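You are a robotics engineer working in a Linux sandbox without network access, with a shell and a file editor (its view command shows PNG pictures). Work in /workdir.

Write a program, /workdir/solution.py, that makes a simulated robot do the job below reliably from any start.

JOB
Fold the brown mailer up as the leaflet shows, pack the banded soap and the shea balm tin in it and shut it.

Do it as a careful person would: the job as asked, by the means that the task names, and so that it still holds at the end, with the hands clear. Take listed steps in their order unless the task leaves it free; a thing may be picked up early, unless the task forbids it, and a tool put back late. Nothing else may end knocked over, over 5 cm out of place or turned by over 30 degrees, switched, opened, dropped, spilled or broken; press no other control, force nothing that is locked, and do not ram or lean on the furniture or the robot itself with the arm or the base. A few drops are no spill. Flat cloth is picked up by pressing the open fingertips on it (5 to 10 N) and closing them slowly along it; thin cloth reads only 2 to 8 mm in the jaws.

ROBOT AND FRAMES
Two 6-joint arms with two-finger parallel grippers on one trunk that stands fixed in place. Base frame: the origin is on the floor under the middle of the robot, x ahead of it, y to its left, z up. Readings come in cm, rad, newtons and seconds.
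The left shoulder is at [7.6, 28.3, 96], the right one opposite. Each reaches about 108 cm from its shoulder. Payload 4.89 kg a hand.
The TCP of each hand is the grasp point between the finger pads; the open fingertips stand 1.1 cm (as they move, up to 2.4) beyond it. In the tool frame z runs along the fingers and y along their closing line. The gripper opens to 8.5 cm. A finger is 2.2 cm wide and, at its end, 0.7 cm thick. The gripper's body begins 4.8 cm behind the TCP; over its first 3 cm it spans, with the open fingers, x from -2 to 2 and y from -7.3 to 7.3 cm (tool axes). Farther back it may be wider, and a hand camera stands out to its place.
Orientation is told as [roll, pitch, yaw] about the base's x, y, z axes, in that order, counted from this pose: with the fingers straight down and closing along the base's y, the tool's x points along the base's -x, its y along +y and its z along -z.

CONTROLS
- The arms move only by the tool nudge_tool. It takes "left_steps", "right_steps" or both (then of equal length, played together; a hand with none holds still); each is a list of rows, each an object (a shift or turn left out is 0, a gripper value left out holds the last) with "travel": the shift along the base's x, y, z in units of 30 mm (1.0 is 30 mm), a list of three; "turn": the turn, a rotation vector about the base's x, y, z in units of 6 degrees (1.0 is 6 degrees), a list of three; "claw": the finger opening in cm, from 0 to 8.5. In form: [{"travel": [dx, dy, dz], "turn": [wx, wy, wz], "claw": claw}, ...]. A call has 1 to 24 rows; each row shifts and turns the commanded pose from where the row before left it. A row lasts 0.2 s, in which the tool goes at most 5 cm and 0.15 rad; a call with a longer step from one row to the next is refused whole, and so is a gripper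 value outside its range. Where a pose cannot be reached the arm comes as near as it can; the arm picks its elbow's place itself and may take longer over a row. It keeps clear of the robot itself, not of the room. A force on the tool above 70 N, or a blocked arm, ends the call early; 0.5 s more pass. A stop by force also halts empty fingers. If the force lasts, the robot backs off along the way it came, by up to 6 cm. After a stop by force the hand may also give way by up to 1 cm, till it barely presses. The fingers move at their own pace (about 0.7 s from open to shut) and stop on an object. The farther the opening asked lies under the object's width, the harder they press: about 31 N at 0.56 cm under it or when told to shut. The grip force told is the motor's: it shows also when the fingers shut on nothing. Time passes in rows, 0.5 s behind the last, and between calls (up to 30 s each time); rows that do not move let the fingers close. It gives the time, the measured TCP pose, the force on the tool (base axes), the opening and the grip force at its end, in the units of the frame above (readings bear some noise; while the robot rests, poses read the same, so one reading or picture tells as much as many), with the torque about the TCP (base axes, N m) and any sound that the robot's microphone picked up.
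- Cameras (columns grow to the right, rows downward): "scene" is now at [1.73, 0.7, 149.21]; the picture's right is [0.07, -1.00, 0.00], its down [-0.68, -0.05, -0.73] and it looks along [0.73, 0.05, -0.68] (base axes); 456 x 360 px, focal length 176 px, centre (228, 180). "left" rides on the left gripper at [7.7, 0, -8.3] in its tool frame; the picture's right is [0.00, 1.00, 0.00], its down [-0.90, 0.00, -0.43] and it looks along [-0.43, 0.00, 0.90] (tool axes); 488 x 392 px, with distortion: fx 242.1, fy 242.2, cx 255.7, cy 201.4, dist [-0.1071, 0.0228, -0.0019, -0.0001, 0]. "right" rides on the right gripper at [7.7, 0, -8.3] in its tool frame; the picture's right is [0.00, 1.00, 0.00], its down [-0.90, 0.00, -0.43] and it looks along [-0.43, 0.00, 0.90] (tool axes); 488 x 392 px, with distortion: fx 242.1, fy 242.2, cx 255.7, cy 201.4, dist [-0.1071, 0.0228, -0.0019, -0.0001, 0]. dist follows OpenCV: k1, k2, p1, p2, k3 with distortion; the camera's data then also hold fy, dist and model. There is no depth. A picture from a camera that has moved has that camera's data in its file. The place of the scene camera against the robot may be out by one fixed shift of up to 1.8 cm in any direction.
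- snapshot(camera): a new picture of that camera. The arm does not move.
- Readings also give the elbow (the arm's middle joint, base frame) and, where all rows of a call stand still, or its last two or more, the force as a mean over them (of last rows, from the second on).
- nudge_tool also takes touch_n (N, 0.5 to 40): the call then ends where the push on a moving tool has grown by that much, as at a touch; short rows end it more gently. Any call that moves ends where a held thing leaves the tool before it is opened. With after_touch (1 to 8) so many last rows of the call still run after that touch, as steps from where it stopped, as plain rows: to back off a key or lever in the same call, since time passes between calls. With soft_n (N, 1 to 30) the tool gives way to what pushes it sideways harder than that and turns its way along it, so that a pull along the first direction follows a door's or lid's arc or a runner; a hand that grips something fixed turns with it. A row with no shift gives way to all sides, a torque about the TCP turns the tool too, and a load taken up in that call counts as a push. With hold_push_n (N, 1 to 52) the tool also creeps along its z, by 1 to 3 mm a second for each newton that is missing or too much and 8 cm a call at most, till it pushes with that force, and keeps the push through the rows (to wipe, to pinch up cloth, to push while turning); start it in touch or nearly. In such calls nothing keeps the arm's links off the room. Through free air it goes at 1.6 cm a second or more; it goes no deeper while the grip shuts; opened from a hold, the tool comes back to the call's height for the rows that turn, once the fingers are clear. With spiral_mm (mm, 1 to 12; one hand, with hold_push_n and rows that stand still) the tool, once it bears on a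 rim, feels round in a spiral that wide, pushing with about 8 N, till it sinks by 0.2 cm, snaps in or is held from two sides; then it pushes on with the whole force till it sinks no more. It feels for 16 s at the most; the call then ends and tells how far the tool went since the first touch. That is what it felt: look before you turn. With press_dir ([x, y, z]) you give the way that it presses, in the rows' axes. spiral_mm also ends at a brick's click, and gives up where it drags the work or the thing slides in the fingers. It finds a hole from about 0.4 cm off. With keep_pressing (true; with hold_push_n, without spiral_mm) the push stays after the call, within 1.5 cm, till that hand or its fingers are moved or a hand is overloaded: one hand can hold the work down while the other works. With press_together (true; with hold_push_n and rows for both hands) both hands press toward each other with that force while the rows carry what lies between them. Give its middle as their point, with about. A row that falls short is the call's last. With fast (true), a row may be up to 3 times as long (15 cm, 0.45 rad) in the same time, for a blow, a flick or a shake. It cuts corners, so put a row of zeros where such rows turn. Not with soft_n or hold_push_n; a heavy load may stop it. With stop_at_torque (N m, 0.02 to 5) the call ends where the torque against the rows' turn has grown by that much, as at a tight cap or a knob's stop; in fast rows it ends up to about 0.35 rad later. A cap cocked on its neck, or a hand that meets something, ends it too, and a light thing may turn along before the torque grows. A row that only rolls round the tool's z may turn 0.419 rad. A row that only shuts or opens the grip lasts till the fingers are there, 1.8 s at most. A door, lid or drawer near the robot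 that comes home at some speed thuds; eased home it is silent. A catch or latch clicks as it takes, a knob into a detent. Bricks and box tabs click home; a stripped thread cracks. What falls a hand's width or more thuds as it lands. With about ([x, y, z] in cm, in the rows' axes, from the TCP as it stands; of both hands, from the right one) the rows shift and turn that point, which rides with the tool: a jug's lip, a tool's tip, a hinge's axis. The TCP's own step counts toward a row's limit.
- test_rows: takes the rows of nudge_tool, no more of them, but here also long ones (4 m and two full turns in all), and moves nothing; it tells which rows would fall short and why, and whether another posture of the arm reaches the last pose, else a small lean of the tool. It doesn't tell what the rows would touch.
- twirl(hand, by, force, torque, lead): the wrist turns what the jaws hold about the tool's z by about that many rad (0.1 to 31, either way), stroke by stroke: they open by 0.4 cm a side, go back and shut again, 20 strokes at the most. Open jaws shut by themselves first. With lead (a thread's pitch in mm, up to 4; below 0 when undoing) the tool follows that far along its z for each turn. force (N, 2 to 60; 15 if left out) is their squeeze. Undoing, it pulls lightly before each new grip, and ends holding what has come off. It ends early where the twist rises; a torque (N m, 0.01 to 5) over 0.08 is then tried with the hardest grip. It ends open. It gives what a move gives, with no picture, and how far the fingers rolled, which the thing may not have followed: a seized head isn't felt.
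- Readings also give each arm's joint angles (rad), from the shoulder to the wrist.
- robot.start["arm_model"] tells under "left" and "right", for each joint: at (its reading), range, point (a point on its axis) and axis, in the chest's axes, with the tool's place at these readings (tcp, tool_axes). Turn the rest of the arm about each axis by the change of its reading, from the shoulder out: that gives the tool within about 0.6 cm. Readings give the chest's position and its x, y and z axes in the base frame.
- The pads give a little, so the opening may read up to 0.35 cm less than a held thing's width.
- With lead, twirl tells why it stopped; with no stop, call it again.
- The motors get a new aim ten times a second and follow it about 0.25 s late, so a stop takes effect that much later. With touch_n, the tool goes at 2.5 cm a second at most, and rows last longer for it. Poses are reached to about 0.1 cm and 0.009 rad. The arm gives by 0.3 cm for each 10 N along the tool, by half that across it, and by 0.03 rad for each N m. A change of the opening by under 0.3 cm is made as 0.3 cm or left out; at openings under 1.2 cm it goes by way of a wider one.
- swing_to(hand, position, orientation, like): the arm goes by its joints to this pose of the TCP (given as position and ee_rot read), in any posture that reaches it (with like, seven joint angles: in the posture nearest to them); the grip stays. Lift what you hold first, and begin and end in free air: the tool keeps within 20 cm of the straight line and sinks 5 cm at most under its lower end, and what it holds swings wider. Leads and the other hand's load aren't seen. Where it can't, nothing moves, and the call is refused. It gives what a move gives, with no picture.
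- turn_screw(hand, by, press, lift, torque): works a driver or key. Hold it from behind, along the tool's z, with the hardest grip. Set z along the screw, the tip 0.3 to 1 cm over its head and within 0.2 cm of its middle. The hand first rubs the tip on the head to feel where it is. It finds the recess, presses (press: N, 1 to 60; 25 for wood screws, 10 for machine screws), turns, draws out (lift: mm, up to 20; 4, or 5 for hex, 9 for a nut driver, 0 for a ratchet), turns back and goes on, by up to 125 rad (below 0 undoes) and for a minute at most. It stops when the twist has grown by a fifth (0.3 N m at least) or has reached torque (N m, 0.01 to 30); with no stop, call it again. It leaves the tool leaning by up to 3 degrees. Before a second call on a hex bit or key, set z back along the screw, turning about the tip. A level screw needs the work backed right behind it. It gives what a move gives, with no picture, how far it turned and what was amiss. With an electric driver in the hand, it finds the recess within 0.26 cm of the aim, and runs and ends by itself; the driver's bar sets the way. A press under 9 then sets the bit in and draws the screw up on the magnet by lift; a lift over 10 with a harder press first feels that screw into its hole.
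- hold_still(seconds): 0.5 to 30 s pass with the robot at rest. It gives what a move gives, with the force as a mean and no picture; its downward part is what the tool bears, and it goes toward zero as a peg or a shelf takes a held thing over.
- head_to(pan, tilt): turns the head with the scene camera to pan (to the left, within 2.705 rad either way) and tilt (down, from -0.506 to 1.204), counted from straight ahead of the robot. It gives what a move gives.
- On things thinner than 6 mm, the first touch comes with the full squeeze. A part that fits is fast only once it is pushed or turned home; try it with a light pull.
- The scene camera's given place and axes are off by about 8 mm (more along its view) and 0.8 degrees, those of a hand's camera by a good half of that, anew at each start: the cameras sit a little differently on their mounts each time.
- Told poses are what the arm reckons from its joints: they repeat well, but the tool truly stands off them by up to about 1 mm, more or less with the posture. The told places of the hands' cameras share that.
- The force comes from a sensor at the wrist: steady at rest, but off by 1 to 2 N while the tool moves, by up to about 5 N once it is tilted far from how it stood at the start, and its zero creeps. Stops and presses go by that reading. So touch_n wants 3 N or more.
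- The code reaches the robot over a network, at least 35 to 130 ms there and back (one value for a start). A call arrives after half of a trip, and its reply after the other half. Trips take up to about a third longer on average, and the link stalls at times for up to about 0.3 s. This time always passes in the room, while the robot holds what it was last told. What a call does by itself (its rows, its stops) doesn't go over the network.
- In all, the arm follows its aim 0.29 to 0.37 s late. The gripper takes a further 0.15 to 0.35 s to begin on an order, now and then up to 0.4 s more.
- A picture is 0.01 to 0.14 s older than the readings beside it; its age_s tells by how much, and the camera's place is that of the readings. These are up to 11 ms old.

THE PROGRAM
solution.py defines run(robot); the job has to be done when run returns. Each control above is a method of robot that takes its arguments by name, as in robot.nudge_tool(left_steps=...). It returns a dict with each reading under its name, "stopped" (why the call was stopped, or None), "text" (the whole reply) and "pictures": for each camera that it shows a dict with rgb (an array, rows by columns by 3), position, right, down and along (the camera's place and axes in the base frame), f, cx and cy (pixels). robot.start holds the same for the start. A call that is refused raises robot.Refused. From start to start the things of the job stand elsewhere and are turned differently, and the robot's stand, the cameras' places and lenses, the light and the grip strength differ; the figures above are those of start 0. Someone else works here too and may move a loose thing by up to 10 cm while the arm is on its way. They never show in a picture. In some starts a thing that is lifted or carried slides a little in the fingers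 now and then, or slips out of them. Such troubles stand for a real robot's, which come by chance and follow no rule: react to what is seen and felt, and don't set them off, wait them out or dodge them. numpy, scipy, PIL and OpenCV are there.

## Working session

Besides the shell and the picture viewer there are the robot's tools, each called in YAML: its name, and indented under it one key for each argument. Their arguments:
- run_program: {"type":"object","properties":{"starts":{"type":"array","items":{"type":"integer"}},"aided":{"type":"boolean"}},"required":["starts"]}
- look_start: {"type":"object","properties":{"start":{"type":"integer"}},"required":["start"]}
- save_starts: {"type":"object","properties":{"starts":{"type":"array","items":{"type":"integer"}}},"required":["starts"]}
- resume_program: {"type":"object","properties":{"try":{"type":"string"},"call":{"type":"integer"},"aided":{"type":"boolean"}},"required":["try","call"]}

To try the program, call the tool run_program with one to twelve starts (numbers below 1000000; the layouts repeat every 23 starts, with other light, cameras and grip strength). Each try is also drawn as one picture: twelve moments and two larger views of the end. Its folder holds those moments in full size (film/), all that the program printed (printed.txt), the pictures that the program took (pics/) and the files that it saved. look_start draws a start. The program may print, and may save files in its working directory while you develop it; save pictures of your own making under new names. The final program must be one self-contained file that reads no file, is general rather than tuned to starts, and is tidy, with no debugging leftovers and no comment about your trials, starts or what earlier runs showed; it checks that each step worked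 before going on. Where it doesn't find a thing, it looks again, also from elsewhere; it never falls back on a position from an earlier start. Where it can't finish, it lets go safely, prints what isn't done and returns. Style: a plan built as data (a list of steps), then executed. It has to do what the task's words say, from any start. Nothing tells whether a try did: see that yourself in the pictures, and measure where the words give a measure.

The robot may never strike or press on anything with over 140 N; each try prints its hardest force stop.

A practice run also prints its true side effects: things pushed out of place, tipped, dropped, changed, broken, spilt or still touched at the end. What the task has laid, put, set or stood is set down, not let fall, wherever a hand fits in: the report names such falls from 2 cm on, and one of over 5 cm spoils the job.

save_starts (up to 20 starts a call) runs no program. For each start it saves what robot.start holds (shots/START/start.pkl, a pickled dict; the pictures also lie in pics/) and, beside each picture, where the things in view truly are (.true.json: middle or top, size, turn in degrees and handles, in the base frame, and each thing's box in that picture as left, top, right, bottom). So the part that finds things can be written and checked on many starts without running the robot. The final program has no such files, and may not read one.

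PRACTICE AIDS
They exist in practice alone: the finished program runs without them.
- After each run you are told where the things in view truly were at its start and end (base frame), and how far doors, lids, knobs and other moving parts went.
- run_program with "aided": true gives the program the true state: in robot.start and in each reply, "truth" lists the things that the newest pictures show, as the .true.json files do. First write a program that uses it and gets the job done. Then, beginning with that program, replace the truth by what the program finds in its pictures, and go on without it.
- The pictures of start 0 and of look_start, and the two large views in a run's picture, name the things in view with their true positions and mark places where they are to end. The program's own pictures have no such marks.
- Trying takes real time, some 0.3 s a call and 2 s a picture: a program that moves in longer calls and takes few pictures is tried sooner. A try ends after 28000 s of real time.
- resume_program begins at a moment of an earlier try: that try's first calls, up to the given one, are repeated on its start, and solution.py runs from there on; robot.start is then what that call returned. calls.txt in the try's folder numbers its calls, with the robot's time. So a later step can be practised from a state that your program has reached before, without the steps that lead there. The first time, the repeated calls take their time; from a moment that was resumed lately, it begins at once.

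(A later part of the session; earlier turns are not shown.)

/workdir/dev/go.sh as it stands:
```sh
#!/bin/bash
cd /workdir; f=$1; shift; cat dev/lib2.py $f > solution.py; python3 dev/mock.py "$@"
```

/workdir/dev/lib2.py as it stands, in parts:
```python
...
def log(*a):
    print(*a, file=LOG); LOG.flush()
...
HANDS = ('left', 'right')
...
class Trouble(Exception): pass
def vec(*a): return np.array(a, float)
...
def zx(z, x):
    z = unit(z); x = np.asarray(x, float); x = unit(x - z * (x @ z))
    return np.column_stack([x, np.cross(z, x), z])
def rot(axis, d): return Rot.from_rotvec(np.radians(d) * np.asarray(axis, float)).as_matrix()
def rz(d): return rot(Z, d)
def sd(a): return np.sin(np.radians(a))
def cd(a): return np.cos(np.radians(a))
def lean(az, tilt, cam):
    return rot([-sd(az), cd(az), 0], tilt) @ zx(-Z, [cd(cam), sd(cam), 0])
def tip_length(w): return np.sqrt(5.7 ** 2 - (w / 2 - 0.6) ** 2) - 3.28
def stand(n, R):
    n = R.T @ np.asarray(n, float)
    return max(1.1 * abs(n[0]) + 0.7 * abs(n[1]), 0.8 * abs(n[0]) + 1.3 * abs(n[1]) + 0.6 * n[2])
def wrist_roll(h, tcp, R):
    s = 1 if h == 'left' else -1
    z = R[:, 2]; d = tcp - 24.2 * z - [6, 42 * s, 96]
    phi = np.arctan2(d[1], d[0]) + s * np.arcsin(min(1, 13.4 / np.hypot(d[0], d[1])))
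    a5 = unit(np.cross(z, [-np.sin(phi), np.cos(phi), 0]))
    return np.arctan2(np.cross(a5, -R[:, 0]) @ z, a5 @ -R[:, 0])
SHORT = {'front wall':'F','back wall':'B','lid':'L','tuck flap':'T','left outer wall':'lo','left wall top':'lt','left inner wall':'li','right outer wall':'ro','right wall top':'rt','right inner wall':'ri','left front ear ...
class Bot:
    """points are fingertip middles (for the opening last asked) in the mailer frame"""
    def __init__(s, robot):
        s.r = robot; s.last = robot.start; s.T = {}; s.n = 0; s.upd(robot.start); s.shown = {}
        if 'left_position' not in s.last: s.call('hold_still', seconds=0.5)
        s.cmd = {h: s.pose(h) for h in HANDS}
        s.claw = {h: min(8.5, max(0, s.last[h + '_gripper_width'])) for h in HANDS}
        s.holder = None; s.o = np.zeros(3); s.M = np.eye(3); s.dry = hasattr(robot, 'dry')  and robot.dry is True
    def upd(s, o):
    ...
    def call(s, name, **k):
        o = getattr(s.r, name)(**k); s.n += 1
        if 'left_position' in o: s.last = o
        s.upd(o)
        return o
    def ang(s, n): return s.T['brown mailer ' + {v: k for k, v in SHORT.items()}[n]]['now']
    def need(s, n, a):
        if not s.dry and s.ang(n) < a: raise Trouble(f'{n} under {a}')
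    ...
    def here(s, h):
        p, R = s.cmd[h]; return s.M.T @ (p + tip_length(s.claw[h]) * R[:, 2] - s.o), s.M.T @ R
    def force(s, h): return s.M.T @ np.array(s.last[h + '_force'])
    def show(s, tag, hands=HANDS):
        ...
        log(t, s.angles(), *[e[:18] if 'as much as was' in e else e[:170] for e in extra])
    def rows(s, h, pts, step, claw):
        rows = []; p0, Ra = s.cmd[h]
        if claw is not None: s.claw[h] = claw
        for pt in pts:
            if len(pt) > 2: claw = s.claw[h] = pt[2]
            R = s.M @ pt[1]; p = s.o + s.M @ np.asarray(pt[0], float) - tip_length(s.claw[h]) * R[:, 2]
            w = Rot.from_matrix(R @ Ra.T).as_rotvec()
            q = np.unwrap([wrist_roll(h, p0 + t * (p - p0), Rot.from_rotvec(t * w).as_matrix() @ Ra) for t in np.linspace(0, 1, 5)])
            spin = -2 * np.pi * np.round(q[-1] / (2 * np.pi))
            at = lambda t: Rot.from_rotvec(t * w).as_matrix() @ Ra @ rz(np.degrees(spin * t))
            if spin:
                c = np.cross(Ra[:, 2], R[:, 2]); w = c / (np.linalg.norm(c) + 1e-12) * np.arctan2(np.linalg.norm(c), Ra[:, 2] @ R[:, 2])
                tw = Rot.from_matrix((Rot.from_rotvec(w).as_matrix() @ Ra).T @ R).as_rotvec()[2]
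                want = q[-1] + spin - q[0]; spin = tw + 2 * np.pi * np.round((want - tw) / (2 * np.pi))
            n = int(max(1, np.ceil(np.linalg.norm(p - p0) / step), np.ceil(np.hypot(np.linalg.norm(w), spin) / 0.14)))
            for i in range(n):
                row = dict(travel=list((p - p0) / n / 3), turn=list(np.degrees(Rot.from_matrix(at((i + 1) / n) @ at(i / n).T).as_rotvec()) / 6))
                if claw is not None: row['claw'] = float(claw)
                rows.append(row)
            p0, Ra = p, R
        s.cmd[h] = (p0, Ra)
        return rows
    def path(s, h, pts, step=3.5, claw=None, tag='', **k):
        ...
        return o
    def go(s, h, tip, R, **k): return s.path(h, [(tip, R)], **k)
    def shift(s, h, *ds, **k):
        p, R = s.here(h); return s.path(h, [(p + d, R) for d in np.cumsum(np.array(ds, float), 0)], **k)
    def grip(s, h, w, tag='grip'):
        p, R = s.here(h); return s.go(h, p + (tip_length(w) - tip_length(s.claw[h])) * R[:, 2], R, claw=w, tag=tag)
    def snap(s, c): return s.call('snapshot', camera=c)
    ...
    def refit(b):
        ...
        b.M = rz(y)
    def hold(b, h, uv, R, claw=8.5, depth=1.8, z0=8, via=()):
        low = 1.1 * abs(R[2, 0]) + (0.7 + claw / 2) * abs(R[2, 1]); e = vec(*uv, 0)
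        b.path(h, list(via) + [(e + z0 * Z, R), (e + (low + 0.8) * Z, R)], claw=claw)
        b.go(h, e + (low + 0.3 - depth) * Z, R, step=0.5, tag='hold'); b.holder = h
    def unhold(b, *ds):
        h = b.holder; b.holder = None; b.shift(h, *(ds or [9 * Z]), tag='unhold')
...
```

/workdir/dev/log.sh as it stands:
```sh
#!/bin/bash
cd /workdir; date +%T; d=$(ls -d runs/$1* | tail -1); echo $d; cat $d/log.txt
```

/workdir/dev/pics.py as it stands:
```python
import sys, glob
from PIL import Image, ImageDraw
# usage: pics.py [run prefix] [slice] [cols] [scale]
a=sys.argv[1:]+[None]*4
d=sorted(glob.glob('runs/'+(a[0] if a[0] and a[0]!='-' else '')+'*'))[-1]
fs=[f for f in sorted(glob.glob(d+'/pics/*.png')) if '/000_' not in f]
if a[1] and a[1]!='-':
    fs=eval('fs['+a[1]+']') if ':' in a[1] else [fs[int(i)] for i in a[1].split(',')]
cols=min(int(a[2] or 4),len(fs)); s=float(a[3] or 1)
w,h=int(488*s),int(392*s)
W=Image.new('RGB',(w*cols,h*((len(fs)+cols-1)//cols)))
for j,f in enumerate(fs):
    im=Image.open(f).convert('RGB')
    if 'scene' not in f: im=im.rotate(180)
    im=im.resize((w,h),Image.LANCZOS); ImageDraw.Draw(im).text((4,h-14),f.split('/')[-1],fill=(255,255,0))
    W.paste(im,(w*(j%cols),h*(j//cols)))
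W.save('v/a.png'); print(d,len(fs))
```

```bash
cd /workdir && dev/log.sh
```

```text
09:11:50
runs/017_start8
#2 29s hold: r(1.91 -3.08 1.11) F(-0.6 -3.5 28.8) 
#3 32s preload: l(-9.69 20.71 0.01) F(-2.4 10.2 1.6) H29 
#4 35s a20: l(-9.72 19.86 4.69) F(-2.9 9.4 1.7) H29 B=11 L=12 lw=8 
#5 40s a92: l(-8.83 4.85 12.67) F(-0.7 0.1 0.7) H29 B=-0 lw=0 
#6 42s slide: l(-5.05 6.56 4.54) F(-0.7 -0.0 0.6) H29 L=8 
#7 45s push110: l(-5.04 4.77 4.67) F(-0.4 0.3 0.8) H29 
#8 47s back: l(-5.03 6.48 4.56) F(-0.4 0.1 0.5) H29 
#9 49s push130: l(-5.04 3.01 4.04) F(-0.5 0.2 0.4) H29 
#10 51s back: l(-5.08 6.43 4.56) F(-0.5 -0.6 0.9) H29 
#11 55s push145: l(-5.05 1.89 3.08) F(-0.0 0.3 0.2) H29 
#12 56s back: l(-5.04 6.50 4.53) F(0.2 0.3 0.1) H29 
#13 58s off: l(-5.04 8.39 3.48) F(-0.8 -0.5 0.8) H29 
end L=8  real 43 s
```

```bash
cd /workdir && cat > dev/e3.py <<'E'
def rehold(b, h, d=1.6):
    b.shift(h, -d * Z * max(0, 1 - b.force(h)[2] / 28), step=0.5, tag='rehold'); b.holder = h
def back_wall(b):
    if b.dry: b.hold('right', (2, -3), lean(-60, 55, -60), claw=0)
    else: rehold(b, 'right')
    R = lean(180, 50, 90); r = 17.8
    low = stand(Z, R)
    b.path('left', [(vec(-9.5, 23, 12), R), (vec(-9.5, 23, low + 0.6), R), (vec(-9.5, 23, low), R)], claw=0)
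    b.path('left', [(vec(-4.5, 23, low), R)], step=1, tag='scoop')
    def edge(a):
        R = lean(np.interp(a, [30, 95], [180, 140]), 50, 90)
        return vec(-4.5, 5.15 + r * cd(a), low + r * sd(a)), R
    b.path('left', [edge(a) for a in range(5, 41, 5)], tag='a40')
    b.need('B', 15)
    b.path('left', [edge(a) for a in range(45, 91, 5)], tag='a90')
    def face(a, u, r):
        R = lean(140, np.interp(a, [95, 150], [50, 15]), 90); n = vec(0, sd(a), -cd(a))
        return vec(u, 5.15 + r * cd(a), 0.15 + r * sd(a)) + (0.15 + stand(n, R)) * n, R
    b.path('left', [face(88, -4.5, 4.5)], step=2, tag='slide')
    for a in (110, 130, 145):
        b.path('left', [face(x, -4.5, 4.5) for x in np.linspace(90, a, 10)], tag=f'push{a}')
        b.path('left', [face(x, -4.5, 4.5) for x in np.linspace(a, 90, 6)], tag='back')
    b.shift('left', [0, 3, 1], step=1, tag='off')
def main(b):
    b.refit(); back_wall(b)
E
dev/go.sh dev/e3.py 8 9 | grep -v "right low"
```

```text
start 8 #4 : left q6 0.0 
start 8 #5 scoop: left q6 -0.0 
start 8 #6 a40: left q6 -0.0 
start 8 #7 a90: left q6 0.0 
start 8 #9 push110: left q6 -0.0 
start 8 #10 back: left q6 -0.0 
start 8 #11 push130: left q6 -0.1 
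start 8 #13 push130: left q6 -0.1 
start 8 #14 back: left q6 -0.1 
start 8 #15 back: left q6 -0.0 
start 8 #17 push145: left q6 -0.1 
start 8 #19 push145: left q6 -0.1 
start 8 #20 back: left q6 -0.1 
start 8 #21 back: left q6 -0.0 
start 8 #22 back: left q6 0.0 
dry 8 done 23 calls 78 s
start 9 #5 scoop: left q6 -0.0 
start 9 #6 a40: left q6 -0.0 
start 9 #9 push110: left q6 0.0 
start 9 #10 back: left q6 0.0 
start 9 #11 push130: left q6 -0.1 
start 9 #13 push130: left q6 -0.1 
start 9 #14 back: left q6 -0.1 
start 9 #15 back: left q6 -0.1 
start 9 #17 push145: left q6 -0.1 
start 9 #19 push145: left q6 -0.1 
start 9 #20 back: left q6 -0.0 
start 9 #21 back: left q6 -0.1 
dry 9 done 23 calls 78 s
```

```bash
cd /workdir && sed -i 's/lean(180, 50, 90)/lean(180, 50, 270)/; s/\[180, 140\]), 50, 90)/[180, 140]), 50, np.interp(a, [8, 40, 95], [270, 180, 140]))/; s/\[50, 15\]), 90)/[50, 15]), 140)/' dev/e3.py && dev/go.sh dev/e3.py 8 9 | grep -v "right low"
```

```text
dry 8 done 14 calls 35 s
dry 9 done 14 calls 36 s
```

resume_program:
  try: "017_start8"
  call: 5
  aided: true

```text
start 8: the program ran to its end; ended at 33 s after 4 calls; force stops 0; side effects: none; picture: runs/018_start8/film.png
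truly, at the start (base frame, cm): brown mailer middle [74.2, 25.9, 74.1], turned -27.0 degrees; banded soap middle [93.9, -1.0, 75.0], turned -136.0 degrees; brown mailer inside top [74.4, 26.2, 74.3], turned -27.0 degrees; shea balm tin middle [102.0, 15.3, 74.9], turned -10.0 degrees; brown mailer left back ear middle [68.2, 37.8, 74.1], turned to 0.0 degrees (shut 90.0, open 0.0); brown mailer left inner wall middle [58.0, 34.0, 74.1], turned to -0.0 degrees (shut 90.0, open 0.0); gift tray middle [53.0, 56.6, 75.4], turned -45.0 degrees; brown mailer left lid wing middle [72.6, 44.6, 74.1], turned to 0.0 degrees (shut 90.0, open 0.0); brown mailer left wall top middle [60.8, 32.6, 74.1], turned to -0.0 degrees (shut 90.0, open 0.0); brown mailer left outer wall middle [63.7, 31.2, 74.1], turned to -0.0 degrees (shut 90.0, open 0.0); brown mailer back wall middle [77.8, 33.1, 74.1], turned to -0.0 degrees (shut 90.0, open 0.0); brown mailer left front ear middle [61.1, 23.6, 74.1], turned to -0.0 degrees (shut 90.0, open 0.0); brown mailer lid middle [81.4, 40.1, 74.1], turned to -0.0 degrees (shut 90.0, open 0.0); brown mailer tuck flap middle [84.8, 46.8, 74.1], turned to -0.0 degrees (shut 90.0, open 0.0); brown mailer front wall middle [70.6, 18.7, 74.1], turned to 0.0 degrees (shut 90.0, open 0.0); brown mailer right lid wing middle [90.2, 35.7, 74.1], turned to 0.0 degrees (shut 90.0, open 0.0)
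truly, at the end (base frame, cm): brown mailer middle [73.1, 23.4, 74.2], turned -79.0 degrees; banded soap middle [93.9, -1.0, 75.0], turned -136.0 degrees; brown mailer inside top [73.5, 23.5, 74.3], turned -79.0 degrees; shea balm tin middle [102.0, 15.3, 74.9], turned -10.0 degrees; brown mailer left lid wing middle [86.9, 36.2, 74.2], turned to 0.0 degrees (shut 90.0, open 0.0); brown mailer lid middle [88.8, 26.5, 74.2], turned to 0.0 degrees (shut 90.0, open 0.0); brown mailer tuck flap middle [96.1, 28.0, 74.1], turned to 0.0 degrees (shut 90.0, open 0.0); brown mailer left back ear middle [78.8, 35.5, 74.2], turned to 0.0 degrees (shut 90.0, open 0.0); brown mailer back wall middle [81.0, 25.0, 74.2], turned to -0.0 degrees (shut 90.0, open 0.0); brown mailer right lid wing middle [90.7, 16.9, 74.2], turned to 0.0 degrees (shut 90.0, open 0.0); mailer leaflet middle [108.9, 45.8, 87.3], turned -46.0 degrees; brown mailer left outer wall middle [70.8, 35.0, 74.2], turned to 0.0 degrees (shut 90.0, open 0.0); brown mailer left wall top middle [70.2, 38.1, 74.2], turned to 0.2 degrees (shut 90.0, open 0.0); brown mailer right back ear middle [83.0, 14.4, 74.2], turned to 0.4 degrees (shut 90.0, open 0.0); brown mailer left inner wall middle [69.6, 41.2, 74.2], turned to 0.0 degrees (shut 90.0, open 0.0); brown mailer right outer wall middle [75.4, 11.9, 74.2], turned to -0.0 degrees (shut 90.0, open 0.0)
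truly, parts that move: brown mailer left back ear turns from 90 (shut) to 0 (open) degrees: 0 at the start, 0 to 0 on the way, 0 at the end; brown mailer left inner wall turns from 90 (shut) to 0 (open) degrees: -0 at the start, -0 to -0 on the way, 0 at the end; brown mailer left lid wing turns from 90 (shut) to 0 (open) degrees: 0 at the start, 0 to 0 on the way, 0 at the end; brown mailer left wall top turns from 90 (shut) to 0 (open) degrees: -0 at the start, -0 to 0.6 on the way, 0.2 at the end; brown mailer left outer wall turns from 90 (shut) to 0 (open) degrees: -0 at the start, -0.1 to -0 on the way, 0 at the end; brown mailer back wall turns from 90 (shut) to 0 (open) degrees: -0 at the start, -0.1 to -0 on the way, -0 at the end; brown mailer left front ear turns from 90 (shut) to 0 (open) degrees: -0 at the start, -0 to 0.1 on the way, 0.1 at the end; brown mailer lid turns from 90 (shut) to 0 (open) degrees: -0 at the start, -0 to -0 on the way, 0 at the end
```

```bash
cd /workdir && dev/log.sh; head -12 runs/017*/calls.txt | cut -c1-100
```

```text
09:13:49
runs/018_start8
#1 23s rehold: r(37.83 -19.41 26.48) F(-0.3 -0.5 0.2) w8.51 
#3 29s scoop: l(-4.68 22.97 0.71) F(-2.7 1.6 4.2) H0 MOVED(-0.3 -0.2 0.1 y-2 t0) 
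#4 33s a40: l(-4.55 18.77 12.08) F(-1.5 1.1 1.4) H-0 MOVED(-0.3 -0.2 0.2 y-2 t0) 
TROUBLE B under 15
end MOVED(-0.3 -0.2 0.2 y-2 t0)  real 11 s
1 5.5 s nudge_tool
2 8.5 s nudge_tool
3 14.0 s nudge_tool
4 16.4 s nudge_tool
5 21.9 s nudge_tool
6 23.3 s nudge_tool
7 26.9 s nudge_tool
8 28.6 s nudge_tool
9 32.2 s nudge_tool
10 34.9 s nudge_tool
11 39.9 s nudge_tool
12 42.2 s nudge_tool
```

resume_program:
  try: "017_start8"
  call: 11
  aided: true

```text
start 8: the program ran to its end; ended at 71 s after 13 calls; force stops 0; side effects: soap mailer is still touched; soap mailer lid is still touched; picture: runs/019_start8/film.png
truly, at the start (base frame, cm): brown mailer middle [74.2, 25.9, 74.1], turned -27.0 degrees; banded soap middle [93.9, -1.0, 75.0], turned -136.0 degrees; brown mailer inside top [74.4, 26.2, 74.3], turned -27.0 degrees; shea balm tin middle [102.0, 15.3, 74.9], turned -10.0 degrees; brown mailer left back ear middle [68.2, 37.8, 74.1], turned to 0.0 degrees (shut 90.0, open 0.0); brown mailer left inner wall middle [58.0, 34.0, 74.1], turned to -0.0 degrees (shut 90.0, open 0.0); gift tray middle [53.0, 56.6, 75.4], turned -45.0 degrees; brown mailer left lid wing middle [72.6, 44.6, 74.1], turned to 0.0 degrees (shut 90.0, open 0.0); brown mailer left wall top middle [60.8, 32.6, 74.1], turned to -0.0 degrees (shut 90.0, open 0.0); brown mailer left outer wall middle [63.7, 31.2, 74.1], turned to -0.0 degrees (shut 90.0, open 0.0); brown mailer back wall middle [77.8, 33.1, 74.1], turned to -0.0 degrees (shut 90.0, open 0.0); brown mailer left front ear middle [61.1, 23.6, 74.1], turned to -0.0 degrees (shut 90.0, open 0.0); brown mailer lid middle [81.4, 40.1, 74.1], turned to -0.0 degrees (shut 90.0, open 0.0); brown mailer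 tuck flap middle [84.8, 46.8, 74.1], turned to -0.0 degrees (shut 90.0, open 0.0); brown mailer front wall middle [70.6, 18.7, 74.1], turned to 0.0 degrees (shut 90.0, open 0.0); brown mailer right lid wing middle [90.2, 35.7, 74.1], turned to 0.0 degrees (shut 90.0, open 0.0)
truly, at the end (base frame, cm): brown mailer middle [74.1, 22.7, 74.1], turned -85.0 degrees; banded soap middle [93.9, -1.0, 75.0], turned -136.0 degrees; brown mailer inside top [74.5, 22.7, 74.3], turned -85.0 degrees; shea balm tin middle [102.0, 15.3, 74.9], turned -10.0 degrees; brown mailer left lid wing middle [80.1, 33.0, 79.7], turned to -1.1 degrees (shut 90.0, open 0.0); brown mailer front wall middle [66.1, 22.0, 74.2], turned to 0.5 degrees (shut 90.0, open 0.0); brown mailer left back ear middle [80.9, 34.0, 75.2], turned to 0.4 degrees (shut 90.0, open 0.0); brown mailer right front ear middle [67.1, 11.3, 74.2], turned to 0.3 degrees (shut 90.0, open 0.0); brown mailer lid middle [80.9, 23.2, 79.7], turned to 115.9 degrees (shut 90.0, open 0.0); brown mailer right outer wall middle [75.1, 10.9, 74.2], turned to 0.3 degrees (shut 90.0, open 0.0); brown mailer back wall middle [82.0, 23.3, 75.3], turned to 22.5 degrees (shut 90.0, open 0.0); brown mailer tuck flap middle [75.9, 22.8, 85.2], turned to -18.3 degrees (shut 90.0, open 0.0); brown mailer left outer wall middle [73.2, 34.4, 74.2], turned to 0.6 degrees (shut 90.0, open 0.0); brown mailer right wall top middle [75.4, 7.7, 74.2], turned to 0.0 degrees (shut 90.0, open 0.0); brown mailer right lid wing middle [81.7, 13.4, 79.7], turned to -1.1 degrees (shut 90.0, open 0.0); brown mailer left front ear middle [65.4, 32.7, 74.2], turned to 0.4 degrees (shut 90.0, open 0.0)
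truly, parts that move: brown mailer left back ear turns from 90 (shut) to 0 (open) degrees: 0 at the start, 0 to 0.4 on the way, 0.4 at the end; brown mailer left inner wall turns from 90 (shut) to 0 (open) degrees: -0 at the start, -0 to -0 on the way, -0 at the end; brown mailer left lid wing turns from 90 (shut) to 0 (open) degrees: 0 at the start, -10 to 7.9 on the way, -1.1 at the end; brown mailer left wall top turns from 90 (shut) to 0 (open) degrees: -0 at the start, -0 to -0 on the way, -0 at the end; brown mailer left outer wall turns from 90 (shut) to 0 (open) degrees: -0 at the start, -0 to 0.6 on the way, 0.6 at the end; brown mailer back wall turns from 90 (shut) to 0 (open) degrees: -0 at the start, -0 to 71 on the way, 22.5 at the end; brown mailer left front ear turns from 90 (shut) to 0 (open) degrees: -0 at the start, -0 to 0.4 on the way, 0.4 at the end; brown mailer lid turns from 90 (shut) to 0 (open) degrees: -0 at the start, -0 to 140 on the way, 115.9 at the end
```

```bash
cd /workdir && cat > dev/log.sh <<'E'
#!/bin/bash
cd /workdir; d=$(ls -d runs/$1* | tail -1); echo $(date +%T) $d "last call: $(tail -1 $d/calls.txt)"; cat $d/log.txt
E
dev/log.sh
```

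```text
09:15:54 runs/019_start8 last call: 24 71.0 s nudge_tool
#1 41s rehold: r(1.90 -3.11 1.13) F(-0.5 -3.9 28.9) L=8 
#3 48s scoop: l(-4.83 23.14 0.67) F(-6.7 5.1 2.2) H28 MOVED(0.5 0.3 0.1 y-6 t0) 
#4 51s a40: l(-4.65 18.89 12.09) F(-3.0 2.0 0.0) H29 MOVED(0.6 0.4 0.2 y-7 t0) B=24 L=34 T=2 
#5 54s a90: l(-4.66 5.27 18.61) F(-5.1 1.8 2.6) H28 MOVED(0.9 0.6 0.1 y-9 t0) B=71 T=3 
#6 56s slide: l(-4.61 6.99 5.18) F(-0.5 7.8 13.1) H28 MOVED(0.9 0.6 0.1 y-9 t0) B=41 L=135 T=-9 
#7 59s push110: l(-4.63 4.77 5.16) F(-0.5 5.4 9.3) H28 MOVED(0.9 0.6 0.1 y-9 t0) T=-10 lw=-1 rw=-1 
#8 61s back: l(-4.52 6.41 5.13) F(0.4 -1.4 12.3) H28 MOVED(0.9 0.6 0.1 y-9 t0) B=21 L=139 T=-1 lw=-6 rw=-6 
#9 63s push130: l(-4.63 3.23 4.70) F(-0.7 5.3 11.4) H27 MOVED(0.9 0.6 0.1 y-9 t0) B=40 T=-15 lw=-8 rw=-8 
#10 65s back: l(-4.57 6.36 5.06) F(-0.7 -2.0 12.2) H28 MOVED(0.9 0.6 0.1 y-9 t0) B=22 L=140 T=-2 lw=-10 rw=-10 
#11 68s push145: l(-4.64 2.14 3.87) F(-1.1 4.6 13.1) H27 MOVED(0.7 0.5 0.1 y-9 t0) B=48 T=-42 
#12 70s back: l(-4.55 6.36 5.08) F(-0.2 -1.6 10.3) H28 MOVED(0.7 0.5 0.1 y-9 t0) B=22 T=-18 
#13 71s off: l(-4.62 9.35 5.74) F(-0.9 0.2 2.3) H29 MOVED(0.7 0.5 0.1 y-9 t0) L=116 lw=-1 rw=-1 
end MOVED(0.7 0.5 0.1 y-9 t0) B=22 L=116 T=-18 lw=-1 rw=-1  real 61 s
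```

```bash
cd /workdir
python3 - <<'E'
s=open('dev/lib2.py').read()
a=s.index("    def rows(s, h, pts, step, claw):"); e=s.index("    def go(s, h, tip")
s=s[:a]+'''    def segment(s, h, pt, step):
        p0, Ra = s.cmd[h]
        if len(pt) > 2: s.claw[h] = pt[2]
        R = s.M @ pt[1]; p = s.o + s.M @ np.asarray(pt[0], float) - tip_length(s.claw[h]) * R[:, 2]
        c = np.cross(Ra[:, 2], R[:, 2]); w = c / (np.linalg.norm(c) + 1e-12) * np.arctan2(np.linalg.norm(c), Ra[:, 2] @ R[:, 2])
        spin = Rot.from_matrix((Rot.from_rotvec(w).as_matrix() @ Ra).T @ R).as_rotvec()[2]
        at = lambda t: (p0 + t * (p - p0), Rot.from_rotvec(t * w).as_matrix() @ Ra @ rz(np.degrees(spin * t)))
        spin -= 2 * np.pi * np.round(np.unwrap([wrist_roll(h, *at(t)) for t in np.linspace(0, 1, 5)])[-1] / (2 * np.pi))
        s.cmd[h] = (p, R)
        return at, int(max(1, np.ceil(np.linalg.norm(p - p0) / step), np.ceil(np.hypot(np.linalg.norm(w), spin) / 0.14)))
    def both(s, paths, step=3.5, tag='', **k):
        rows = {h: [] for h in paths}
        for pts in zip(*paths.values()):
            segs = {h: s.segment(h, pt, step) for h, pt in zip(paths, pts)}; n = max(m for _, m in segs.values())
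            for (h, (at, _)), pt in zip(segs.items(), pts):
                P = [at(i / n) for i in range(n + 1)]
                for (p, A), (q, B) in zip(P, P[1:]):
                    rows[h].append(dict(travel=list((q - p) / 3), turn=list(np.degrees(Rot.from_matrix(B @ A.T).as_rotvec()) / 6)))
                    if len(pt) > 2: rows[h][-1]['claw'] = float(pt[2])
        n = len(rows[h])
        if s.holder and s.holder not in rows and 'hold_push_n' not in k: rows[s.holder] = [{}] * n
        if s.dry: s.r.tag = tag
        for i in range(0, n, 24):
            o = s.call('nudge_tool', **{h + '_steps': r[i:i + 24] for h, r in rows.items()}, **k)
            for g in HANDS:
                if g not in rows: s.cmd[g] = s.pose(g)
            if o['stopped'] or 'reach' in o['text']:
                for g in paths: s.cmd[g] = s.pose(g)
                if not (o['stopped'] and 'as much as was' in o['stopped']):
                    s.show(tag, tuple(paths)); raise Trouble('stopped')
                break
        s.show(tag, tuple(paths))
        return o
    def path(s, h, pts, claw=None, **k):
        pts = list(pts)
        if claw is not None: pts[0] = (*pts[0][:2], claw)
        return s.both({h: pts}, **k)
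'''+s[e:]
s=s.replace("class Bot:","""HINGES = dict(F=(None, (0, -5.15), 270), B=(None, (0, 5.15), 90), L=('B', (0, 10.95), 90), T=('L', (0, 20.9), 90))
for _c, _s, _a in (('l', -1, 180), ('r', 1, 0)):
    HINGES.update({_c + 'o': (None, (8.8 * _s, 0), _a), _c + 't': (_c + 'o', (14.6 * _s, 0), _a), _c + 'i': (_c + 't', (15.25 * _s, 0), _a),
                   _c + 'fe': ('F', (8.5 * _s, 0), _a), _c + 'be': ('B', (8.5 * _s, 0), _a), _c + 'w': ('L', (7.7 * _s, 0), _a)})
def about(c, Q, pose): return (c + Q @ (pose[0] - c), Q @ pose[1], *pose[2:])
def folded(name, pose, **ang):
    while name:
        parent, c, az = HINGES[name]
        pose = about(vec(*c, 0.15), rot([sd(az), -cd(az), 0], ang.get(name, 0)), pose); name = parent
    return pose
def heading(az): return vec(cd(az), sd(az), 0)
def moved(pose, d): return (pose[0] + d, *pose[1:])
def cis(a): return np.exp(1j * np.radians(a))
class Bot:""")
s=s.replace("    def hold(b, h,","""    def table_edge(b):
        g = b.T.get('gift tray', dict(centre=[53, 56.6], yaw=-45)); n = b.M.T @ heading(g['yaw'] + 90)
        return n, n @ b.M.T @ (b.o - vec(*g['centre'][:2], 0)) + 18
    def hold(b, h,""")
open('dev/lib2.py','w').write(s)
E
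cat > dev/e3.py <<'E'
def back_wall(b):
    n, c = b.table_edge(); log('edge', n, c)
    RH = lean(-60, 50, -60); low = stand(Z, RH); toe = -1.1 * RH[:, 0]
    p = vec(6.5, -9.9, 0.3); d = -(c + n @ p); log('overhang', d)
    tilt = lambda a, pose: about(-c * n, rot(np.cross(n, Z), a), pose)
    def fork(a, beta, w): return folded('lw', (vec(-9.5, np.interp(beta, [0, 45], [16.6, 15.3]), 0.15), zx(heading(-beta), heading(270 - beta))), B=a, lw=w)
    f = fork(0, -5, 40)
    b.both({'right': [(p + toe + 8 * Z, RH, 0), (p + toe + 0.6 * Z, RH)], 'left': [(*moved(f, [-5, 0, 10]), 6.5), moved(f, [-5, 0, 3.5])]})
    for a0, a1 in ((0, 10), (10, 15), (15, 19)):
        b.path('right', [(tilt(a, (p, RH))[0] + toe, RH) for a in np.linspace(a0, a1, 5)], tag='tilt')
        if not b.dry: log('wing', b.M.T @ (b.T['brown mailer left lid wing']['pivot'] - b.o))
    b.path('left', [moved(f, 3.5 * Z)], step=1.5, tag='in')
    b.path('left', [moved(f, 3.5 * Z)] * 5, claw=0.55, tag='close')
    b.snap('left')
    b.both({'right': [(p + toe + 0.2 * Z, RH), (p + toe + 1.5 * Z, RH)], 'left': [f, f]}, step=0.5, tag='down')
    b.hold('right', (2, -3), RH, claw=0, z0=2.5)
    arc = lambda a: fork(a, np.interp(a, [0, 25, 70], [-5, 15, 45]), np.interp(a, [50, 105], [40, -5]))
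    for a0, a1 in ((0, 30), (30, 60), (60, 90), (90, 120), (120, 135), (135, 145), (145, 100), (100, 82)):
        b.path('left', [arc(a) for a in np.linspace(a0, a1, 9)], tag=f'a{a1}')
    b.grip('left', 4)
    b.shift('left', -7 * b.here('left')[1][:, 2], tag='out')
    b.snap('left')
def main(b):
    b.refit(); back_wall(b)
E
dev/go.sh dev/e3.py 8 0 9 | grep -v "right low"
```

```text
dry 8 done 21 calls 40 s
dry 0 done 21 calls 40 s
dry 9 done 21 calls 40 s
```

resume_program:
  try: "016_start8"
  call: 6
  aided: true

```text
start 8: the program ran to its end; ended at 65 s after 21 calls; force stops 0; side effects: soap mailer is still touched; picture: runs/020_start8/film.png
truly, at the start (base frame, cm): brown mailer middle [74.2, 25.9, 74.1], turned -27.0 degrees; banded soap middle [93.9, -1.0, 75.0], turned -136.0 degrees; brown mailer inside top [74.4, 26.2, 74.3], turned -27.0 degrees; shea balm tin middle [102.0, 15.3, 74.9], turned -10.0 degrees; brown mailer left back ear middle [68.2, 37.8, 74.1], turned to 0.0 degrees (shut 90.0, open 0.0); brown mailer left inner wall middle [58.0, 34.0, 74.1], turned to -0.0 degrees (shut 90.0, open 0.0); gift tray middle [53.0, 56.6, 75.4], turned -45.0 degrees; brown mailer left lid wing middle [72.6, 44.6, 74.1], turned to 0.0 degrees (shut 90.0, open 0.0); brown mailer left wall top middle [60.8, 32.6, 74.1], turned to -0.0 degrees (shut 90.0, open 0.0); brown mailer left outer wall middle [63.7, 31.2, 74.1], turned to -0.0 degrees (shut 90.0, open 0.0); brown mailer back wall middle [77.8, 33.1, 74.1], turned to -0.0 degrees (shut 90.0, open 0.0); brown mailer left front ear middle [61.1, 23.6, 74.1], turned to -0.0 degrees (shut 90.0, open 0.0); brown mailer lid middle [81.4, 40.1, 74.1], turned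 to -0.0 degrees (shut 90.0, open 0.0); brown mailer tuck flap middle [84.8, 46.8, 74.1], turned to -0.0 degrees (shut 90.0, open 0.0); brown mailer front wall middle [70.6, 18.7, 74.1], turned to 0.0 degrees (shut 90.0, open 0.0); brown mailer right lid wing middle [90.2, 35.7, 74.1], turned to 0.0 degrees (shut 90.0, open 0.0)
truly, at the end (base frame, cm): brown mailer middle [73.4, 23.3, 74.1], turned -77.0 degrees; banded soap middle [93.9, -1.0, 75.0], turned -136.0 degrees; brown mailer inside top [73.8, 23.4, 74.3], turned -77.0 degrees; shea balm tin middle [102.0, 15.3, 74.9], turned -10.0 degrees; brown mailer front wall middle [65.6, 21.5, 74.2], turned to 0.4 degrees (shut 90.0, open 0.0); brown mailer right front ear middle [68.1, 11.1, 74.2], turned to 0.4 degrees (shut 90.0, open 0.0); brown mailer left lid wing middle [79.3, 34.7, 84.5], turned to 7.9 degrees (shut 90.0, open 0.0); brown mailer right outer wall middle [76.0, 11.9, 74.2], turned to 0.1 degrees (shut 90.0, open 0.0); brown mailer back wall middle [79.4, 24.7, 76.9], turned to 71.3 degrees (shut 90.0, open 0.0); brown mailer right back ear middle [81.7, 14.2, 76.7], turned to -1.0 degrees (shut 90.0, open 0.0); brown mailer right wall top middle [76.7, 8.7, 74.2], turned to 1.2 degrees (shut 90.0, open 0.0); brown mailer left front ear middle [63.3, 32.0, 74.2], turned to 0.1 degrees (shut 90.0, open 0.0); brown mailer left back ear middle [77.0, 35.1, 76.8], turned to -1.0 degrees (shut 90.0, open 0.0); brown mailer left outer wall middle [70.8, 34.8, 74.2], turned to 0.3 degrees (shut 90.0, open 0.0); brown mailer lid middle [81.8, 25.2, 84.4], turned to 0.4 degrees (shut 90.0, open 0.0); brown mailer right inner wall middle [77.4, 5.6, 74.3], turned to 0.9 degrees (shut 90.0, open 0.0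)
truly, parts that move: brown mailer left back ear turns from 90 (shut) to 0 (open) degrees: 0 at the start, -5.2 to 0 on the way, -1 at the end; brown mailer left inner wall turns from 90 (shut) to 0 (open) degrees: -0 at the start, -0 to -0 on the way, -0 at the end; brown mailer left lid wing turns from 90 (shut) to 0 (open) degrees: 0 at the start, -4.9 to 40 on the way, 7.9 at the end; brown mailer left wall top turns from 90 (shut) to 0 (open) degrees: -0 at the start, -0 to -0 on the way, -0 at the end; brown mailer left outer wall turns from 90 (shut) to 0 (open) degrees: -0 at the start, -0 to 0.3 on the way, 0.3 at the end; brown mailer back wall turns from 90 (shut) to 0 (open) degrees: -0 at the start, -3.8 to 137.6 on the way, 71.3 at the end; brown mailer left front ear turns from 90 (shut) to 0 (open) degrees: -0 at the start, -0 to 0.1 on the way, 0.1 at the end; brown mailer lid turns from 90 (shut) to 0 (open) degrees: -0 at the start, -1.4 to 10.1 on the way, 0.4 at the end
```

```bash
cd /workdir && dev/log.sh
```

```text
09:20:26 runs/020_start8 last call: 27 64.8 s snapshot
edge [-0.53  0.85  0.  ] 8.839553001768218
overhang 3.000229745855112
#2 29s tilt: r(6.14 -9.27 0.83) F(-1.8 0.7 4.7) MOVED(0.1 -0.1 2.1 y1 t10) F=-2 
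wing [-7.49 15.29  5.2 ]
#3 31s tilt: r(6.12 -9.24 0.66) F(-1.2 -2.1 7.5) MOVED(0.2 -0.3 2.7 y1 t13) F=-4 B=-1 ro=2 
wing [-7.44 15.07  6.3 ]
#4 32s tilt: r(6.12 -9.24 0.63) F(-1.2 -2.5 9.6) MOVED(0.2 -0.3 2.8 y2 t14) F=-5 
wing [-7.44 15.07  6.4 ]
#5 34s in: l(-9.08 16.57 4.77) F(-2.1 1.7 2.0) w6.49 MOVED(0.4 -0.4 3.2 y1 t15) B=-3 L=-1 lw=-2 
#6 35s close: l(-9.09 16.63 4.78) F(-1.1 2.2 2.1) w0.69 MOVED(0.1 -0.2 2.3 y1 t10) F=-9 ro=3 rt=1 lw=24 
#8 38s down: r(6.10 -9.29 2.12) F(-2.4 0.9 -0.2) l(-9.04 16.59 1.26) F(-1.4 2.1 1.7) w0.28 MOVED(-0.0 -0.2 0.3 y1 t1) F=-1 B=-1 L=1 ro=1 rbe=1 lw=39 
#10 41s hold: r(1.90 -2.97 1.06) F(0.1 -5.2 36.6) MOVED(-0.0 -0.2 0.1 y1 t0) F=0 B=2 L=-0 
#11 44s a30: l(-9.10 14.27 6.78) F(-3.0 8.7 1.0) w0.28 H37 MOVED(-0.0 -0.2 0.1 y1 t0) B=30 L=1 
#12 46s a60: l(-9.28 9.79 10.20) F(0.5 9.7 10.0) w0.28 H37 MOVED(-0.1 -0.2 0.1 y1 t0) B=57 L=4 lw=32 
#13 48s a90: l(-9.43 5.08 11.21) F(2.2 5.0 19.7) w0.28 H36 MOVED(-0.1 -0.2 0.1 y1 t0) B=83 L=8 lw=7 
#14 51s a120: l(-9.36 -0.01 10.17) F(4.1 -7.2 27.9) w0.28 H36 MOVED(-0.1 -0.2 0.1 y1 t0) B=111 L=10 lw=-5 
#15 53s a135: l(-9.32 -2.45 8.47) F(3.7 -13.3 23.3) w0.28 H35 MOVED(-0.1 -0.2 0.1 y1 t0) B=128 L=8 
#16 56s a145: l(-9.38 -3.34 7.50) F(2.9 -2.1 36.8) w0.69 H33 B=138 L=1 T=-13 lbe=-5 rbe=-5 lw=4 
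#17 58s a100: l(-9.32 3.41 10.96) F(3.0 -0.6 16.6) w0.32 H35 B=99 L=2 T=-1 lbe=-1 rbe=-1 lw=0 
#18 61s a82: l(-9.28 6.23 11.08) F(4.1 2.6 16.4) w0.28 H36 B=83 L=-0 lw=14 
#19 63s grip: l(-9.41 6.28 11.09) F(-1.0 1.1 1.2) w4.0 H36 B=76 lw=8 
#20 65s out: l(-14.44 5.66 15.47) F(-1.0 0.9 1.4) w4.0 H35 B=71 
end B=71 rt=1 lbe=-1 rbe=-1 lw=8  real 80 s
```

```bash
cd /workdir && python3 dev/pics.py - - 2 1
```

```text
runs/020_start8 2
```

View /workdir/v/a.png

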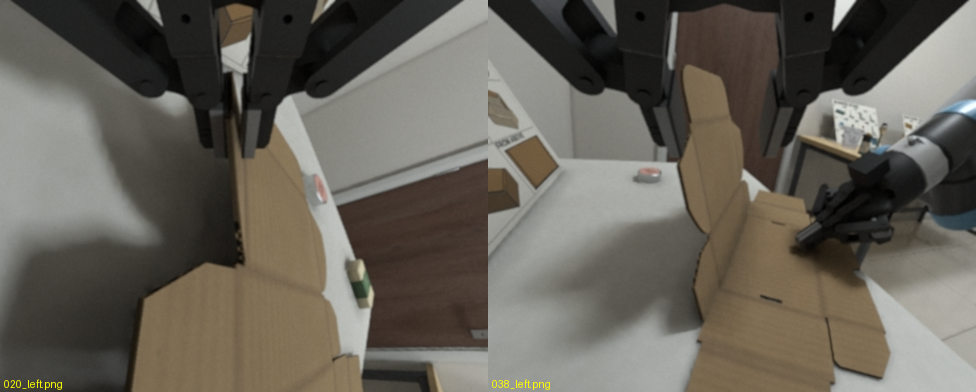

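```bash
cd /workdir
cat > dev/e3.py <<'E'
def back_wall(b):
    n, c = b.table_edge()
    RH = lean(-60, 50, -60); toe = -1.1 * RH[:, 0]; p = vec(6.5, -9.9, 0.3)
    tilt = lambda a, pose: about(-c * n, rot(np.cross(n, Z), a), pose)
    def fork(a, beta, w): return folded('lw', (vec(-11, 16.3, 0.15) + 1.5 * heading(-beta), zx(heading(-beta), heading(270 - beta))), B=a, lw=w)
    f = fork(0, 0, 40)
    b.both({'right': [(p + toe + 8 * Z, RH, 0), (p + toe + 0.6 * Z, RH)], 'left': [(*moved(f, [-5, 0, 10]), 6.5), moved(f, [-5, 0, 3.2])]})
    b.path('right', [(tilt(a, (p, RH))[0] + toe, RH) for a in np.linspace(0, 10, 4)], tag='tilt')
    b.path('left', [moved(f, 3.2 * Z)], step=1.5, tag='in')
    b.path('left', [moved(f, 3.2 * Z)] * 5, claw=1.2, tag='close')
    b.both({'right': [(p + toe + 0.2 * Z, RH), (p + toe + 1.5 * Z, RH)], 'left': [f, f]}, step=0.5, tag='down')
    b.hold('right', (2, -3), RH, claw=0, z0=2.5, depth=1.5)
    b.grip('left', 0)
    arc = lambda a: fork(a, np.interp(a, [0, 60, 110, 160], [0, 40, 40, 20]), np.interp(a, [50, 160], [40, -35]))
    for a0, a1 in ((0, 60), (60, 125)):
        b.path('left', [arc(a) for a in np.linspace(a0, a1, 12)], tag=f'a{a1}')
    b.unhold(0.9 * Z, 21 * heading(-50))
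    for a0, a1 in ((125, 150), (150, 170), (170, 95)):
        b.path('left', [arc(a) for a in np.linspace(a0, a1, 12)], tag=f'a{a1}')
    b.grip('left', 4)
    b.shift('left', -7 * b.here('left')[1][:, 2], tag='out')
def front_wall(b):
    b.hold('left', (-4, 2.6), lean(225, 20, 270), claw=0, z0=10, via=[(vec(-14, -3, 14), lean(225, 20, 270))], depth=1.3)
    def face(a, r=4.3):
        R = lean(-70, np.interp(a, [30, 140], [60, 35]), -70); n = vec(0, -sd(a), -cd(a))
        return vec(6, -5.15 - r * cd(a), 0.15 + r * sd(a)) + (0.15 + stand(n, R)) * n, R
    b.path('right', [moved(face(0), [2, -6, 2]), moved(face(0), [2, -5, -1.5]), moved(face(0), [0, 0, -1.5])], claw=0, tag='under')
    b.path('right', [face(a) for a in range(0, 91, 10)], tag='f90')
    b.path('right', [face(a) for a in range(100, 171, 10)], tag='f170')
    b.path('right', [face(a) for a in range(160, 69, -15)] + [moved(face(70), [4, -4, 6])], tag='off')
def main(b):
    b.refit(); back_wall(b); b.refit(); front_wall(b); b.unhold(9 * Z, [-8, -8, 10]); b.snap('left')
E
dev/go.sh dev/e3.py 8 0 9 | grep -v "right low"
```

```text
dry 8 done 24 calls 54 s
dry 0 done 24 calls 54 s
dry 9 done 24 calls 54 s
```

resume_program:
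  try: "016_start8"
  call: 6
  aided: true

```text
start 8: the program ran to its end; ended at 74 s after 19 calls; force stops 1, the hardest at 70 N; side effects: soap mailer is still touched; picture: runs/021_start8/film.png
truly, at the start (base frame, cm): brown mailer middle [74.2, 25.9, 74.1], turned -27.0 degrees; banded soap middle [93.9, -1.0, 75.0], turned -136.0 degrees; brown mailer inside top [74.4, 26.2, 74.3], turned -27.0 degrees; shea balm tin middle [102.0, 15.3, 74.9], turned -10.0 degrees; brown mailer left back ear middle [68.2, 37.8, 74.1], turned to 0.0 degrees (shut 90.0, open 0.0); brown mailer left inner wall middle [58.0, 34.0, 74.1], turned to -0.0 degrees (shut 90.0, open 0.0); gift tray middle [53.0, 56.6, 75.4], turned -45.0 degrees; brown mailer left lid wing middle [72.6, 44.6, 74.1], turned to 0.0 degrees (shut 90.0, open 0.0); brown mailer left wall top middle [60.8, 32.6, 74.1], turned to -0.0 degrees (shut 90.0, open 0.0); brown mailer left outer wall middle [63.7, 31.2, 74.1], turned to -0.0 degrees (shut 90.0, open 0.0); brown mailer back wall middle [77.8, 33.1, 74.1], turned to -0.0 degrees (shut 90.0, open 0.0); brown mailer left front ear middle [61.1, 23.6, 74.1], turned to -0.0 degrees (shut 90.0, open 0.0); brown mailer lid middle [81.4, 40.1, 74.1], turned to -0.0 degrees (shut 90.0, open 0.0); brown mailer tuck flap middle [84.8, 46.8, 74.1], turned to -0.0 degrees (shut 90.0, open 0.0); brown mailer front wall middle [70.6, 18.7, 74.1], turned to 0.0 degrees (shut 90.0, open 0.0); brown mailer right lid wing middle [90.2, 35.7, 74.1], turned to 0.0 degrees (shut 90.0, open 0.0)
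truly, at the end (base frame, cm): brown mailer middle [76.0, 23.0, 74.1], turned -58.0 degrees; banded soap middle [93.9, -1.0, 75.0], turned -136.0 degrees; brown mailer inside top [76.4, 23.2, 74.3], turned -58.0 degrees; shea balm tin middle [102.0, 15.3, 74.9], turned -10.0 degrees; brown mailer back wall middle [80.6, 25.8, 77.1], turned to 85.7 degrees (shut 90.0, open 0.0); brown mailer right front ear middle [74.9, 9.7, 74.2], turned to 0.0 degrees (shut 90.0, open 0.0); brown mailer left outer wall middle [69.9, 33.0, 74.2], turned to 0.1 degrees (shut 90.0, open 0.0); brown mailer front wall middle [69.2, 18.8, 74.2], turned to 0.3 degrees (shut 90.0, open 0.0); brown mailer lid middle [80.9, 26.0, 84.9], turned to 2.7 degrees (shut 90.0, open 0.0); brown mailer left front ear middle [63.7, 28.0, 74.2], turned to 0.2 degrees (shut 90.0, open 0.0); brown mailer left inner wall middle [66.5, 38.4, 74.2], turned to -0.0 degrees (shut 90.0, open 0.0); brown mailer right outer wall middle [82.2, 13.0, 74.2], turned to 0.0 degrees (shut 90.0, open 0.0); brown mailer right wall top middle [83.9, 10.3, 74.2], turned to 0.5 degrees (shut 90.0, open 0.0); brown mailer right back ear middle [86.8, 17.2, 76.8], turned to -21.3 degrees (shut 90.0, open 0.0); brown mailer tuck flap middle [81.1, 26.1, 92.4], turned to -0.0 degrees (shut 90.0, open 0.0); brown mailer right lid wing middle [86.0, 17.7, 85.0], turned to 0.5 degrees (shut 90.0, open 0.0)
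truly, parts that move: brown mailer left back ear turns from 90 (shut) to 0 (open) degrees: 0 at the start, -38.5 to 0 on the way, -21.3 at the end; brown mailer left inner wall turns from 90 (shut) to 0 (open) degrees: -0 at the start, -0 to -0 on the way, -0 at the end; brown mailer left lid wing turns from 90 (shut) to 0 (open) degrees: 0 at the start, -24.9 to 38.8 on the way, -5.4 at the end; brown mailer left wall top turns from 90 (shut) to 0 (open) degrees: -0 at the start, -0 to -0 on the way, -0 at the end; brown mailer left outer wall turns from 90 (shut) to 0 (open) degrees: -0 at the start, -0 to 0.1 on the way, 0.1 at the end; brown mailer back wall turns from 90 (shut) to 0 (open) degrees: -0 at the start, -2.7 to 152.9 on the way, 85.7 at the end; brown mailer left front ear turns from 90 (shut) to 0 (open) degrees: -0 at the start, -0 to 0.2 on the way, 0.2 at the end; brown mailer lid turns from 90 (shut) to 0 (open) degrees: -0 at the start, -2.3 to 18.3 on the way, 2.7 at the end
```

```bash
cd /workdir && dev/log.sh
```

```text
09:23:27 runs/021_start8 last call: 25 73.6 s nudge_tool
#2 29s tilt: r(6.20 -9.35 0.86) F(-2.1 0.6 5.6) MOVED(0.0 -0.1 1.5 y1 t7) F=-2 
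#3 30s in: l(-9.08 16.24 4.44) F(-1.5 1.4 1.5) w6.49 MOVED(0.1 -0.1 1.9 y1 t9) 
#4 32s close: l(-9.12 16.28 4.50) F(-1.1 1.6 1.3) w1.29 MOVED(0.2 -0.2 2.1 y1 t10) F=-4 B=-3 L=-2 ro=2 lw=16 
#5 34s down: r(6.08 -9.24 2.55) F(-2.6 0.8 -0.1) l(-9.12 16.28 1.29) F(-0.9 1.5 1.9) w1.29 MOVED(0.4 -0.3 0.7 y-0 t3) F=-2 B=-1 L=-0 rfe=1 lw=18 
#7 37s hold: r(1.91 -2.98 1.07) F(-3.3 -2.5 25.8) MOVED(0.3 -0.3 0.1 y-0 t0) F=1 B=4 ro=1 lw=24 
#8 43s grip: l(-9.06 16.22 1.34) F(1.4 1.4 1.7) w0.32 H26 MOVED(0.2 -0.3 0.1 y1 t0) B=0 lw=39 
#9 46s a60: l(-9.50 9.46 9.81) F(0.0 6.4 4.6) w0.32 H26 MOVED(0.2 -0.3 0.1 y1 t0) B=54 L=8 lw=32 
#10 50s a125: l(-9.68 -0.48 9.05) F(-0.7 0.4 8.3) w0.32 H26 MOVED(0.2 -0.3 0.1 y2 t0) B=120 L=5 lw=-12 
#11 52s unhold: r(15.42 -19.02 0.51) F(-2.8 0.9 -0.3) MOVED(0.3 -0.5 0.1 y-0 t0) F=0 rfe=-0 lw=-10 
#12 55s a150: l(-9.62 -3.20 6.71) F(-2.6 4.3 18.3) w0.32 MOVED(0.5 -2.2 0.1 y-10 t0) B=143 lbe=-10 rbe=-10 lw=-22 
#13 58s a170: l(-9.76 -4.77 4.18) F(-9.0 4.3 30.4) w0.85 MOVED(0.6 -2.3 0.1 y-11 t0) B=153 L=18 lbe=-38 rbe=-38 lw=-25 
#14 62s a95: l(-9.96 3.97 10.35) F(-3.1 1.0 7.0) w0.28 MOVED(0.8 2.6 0.2 y19 t0) B=93 L=2 lbe=-21 rbe=-21 lw=-10 
#15 64s grip: l(-10.05 3.95 10.46) F(-1.0 1.5 1.7) w4.0 MOVED(0.8 2.5 0.1 y19 t0) B=86 L=3 lw=-5 
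#16 65s out: l(-15.42 2.62 14.53) F(-1.4 1.8 1.9) w4.0 MOVED(0.8 2.5 0.1 y19 t0) 
#18 71s hold: l(-4.09 2.69 0.51) F(-3.1 -3.9 25.4) 
#19 74s under: r(6.73 -11.33 -2.62) F(-0.5 -3.8 2.1) H4  stopped in row 7 (right hand): the force on the tool passed its limit at 70 N (the readings are from after the stop); the commanded pose is now the measured one
TROUBLE stopped
end B=86 L=3 lbe=-21 rbe=-21 lw=-5  real 102 s
```

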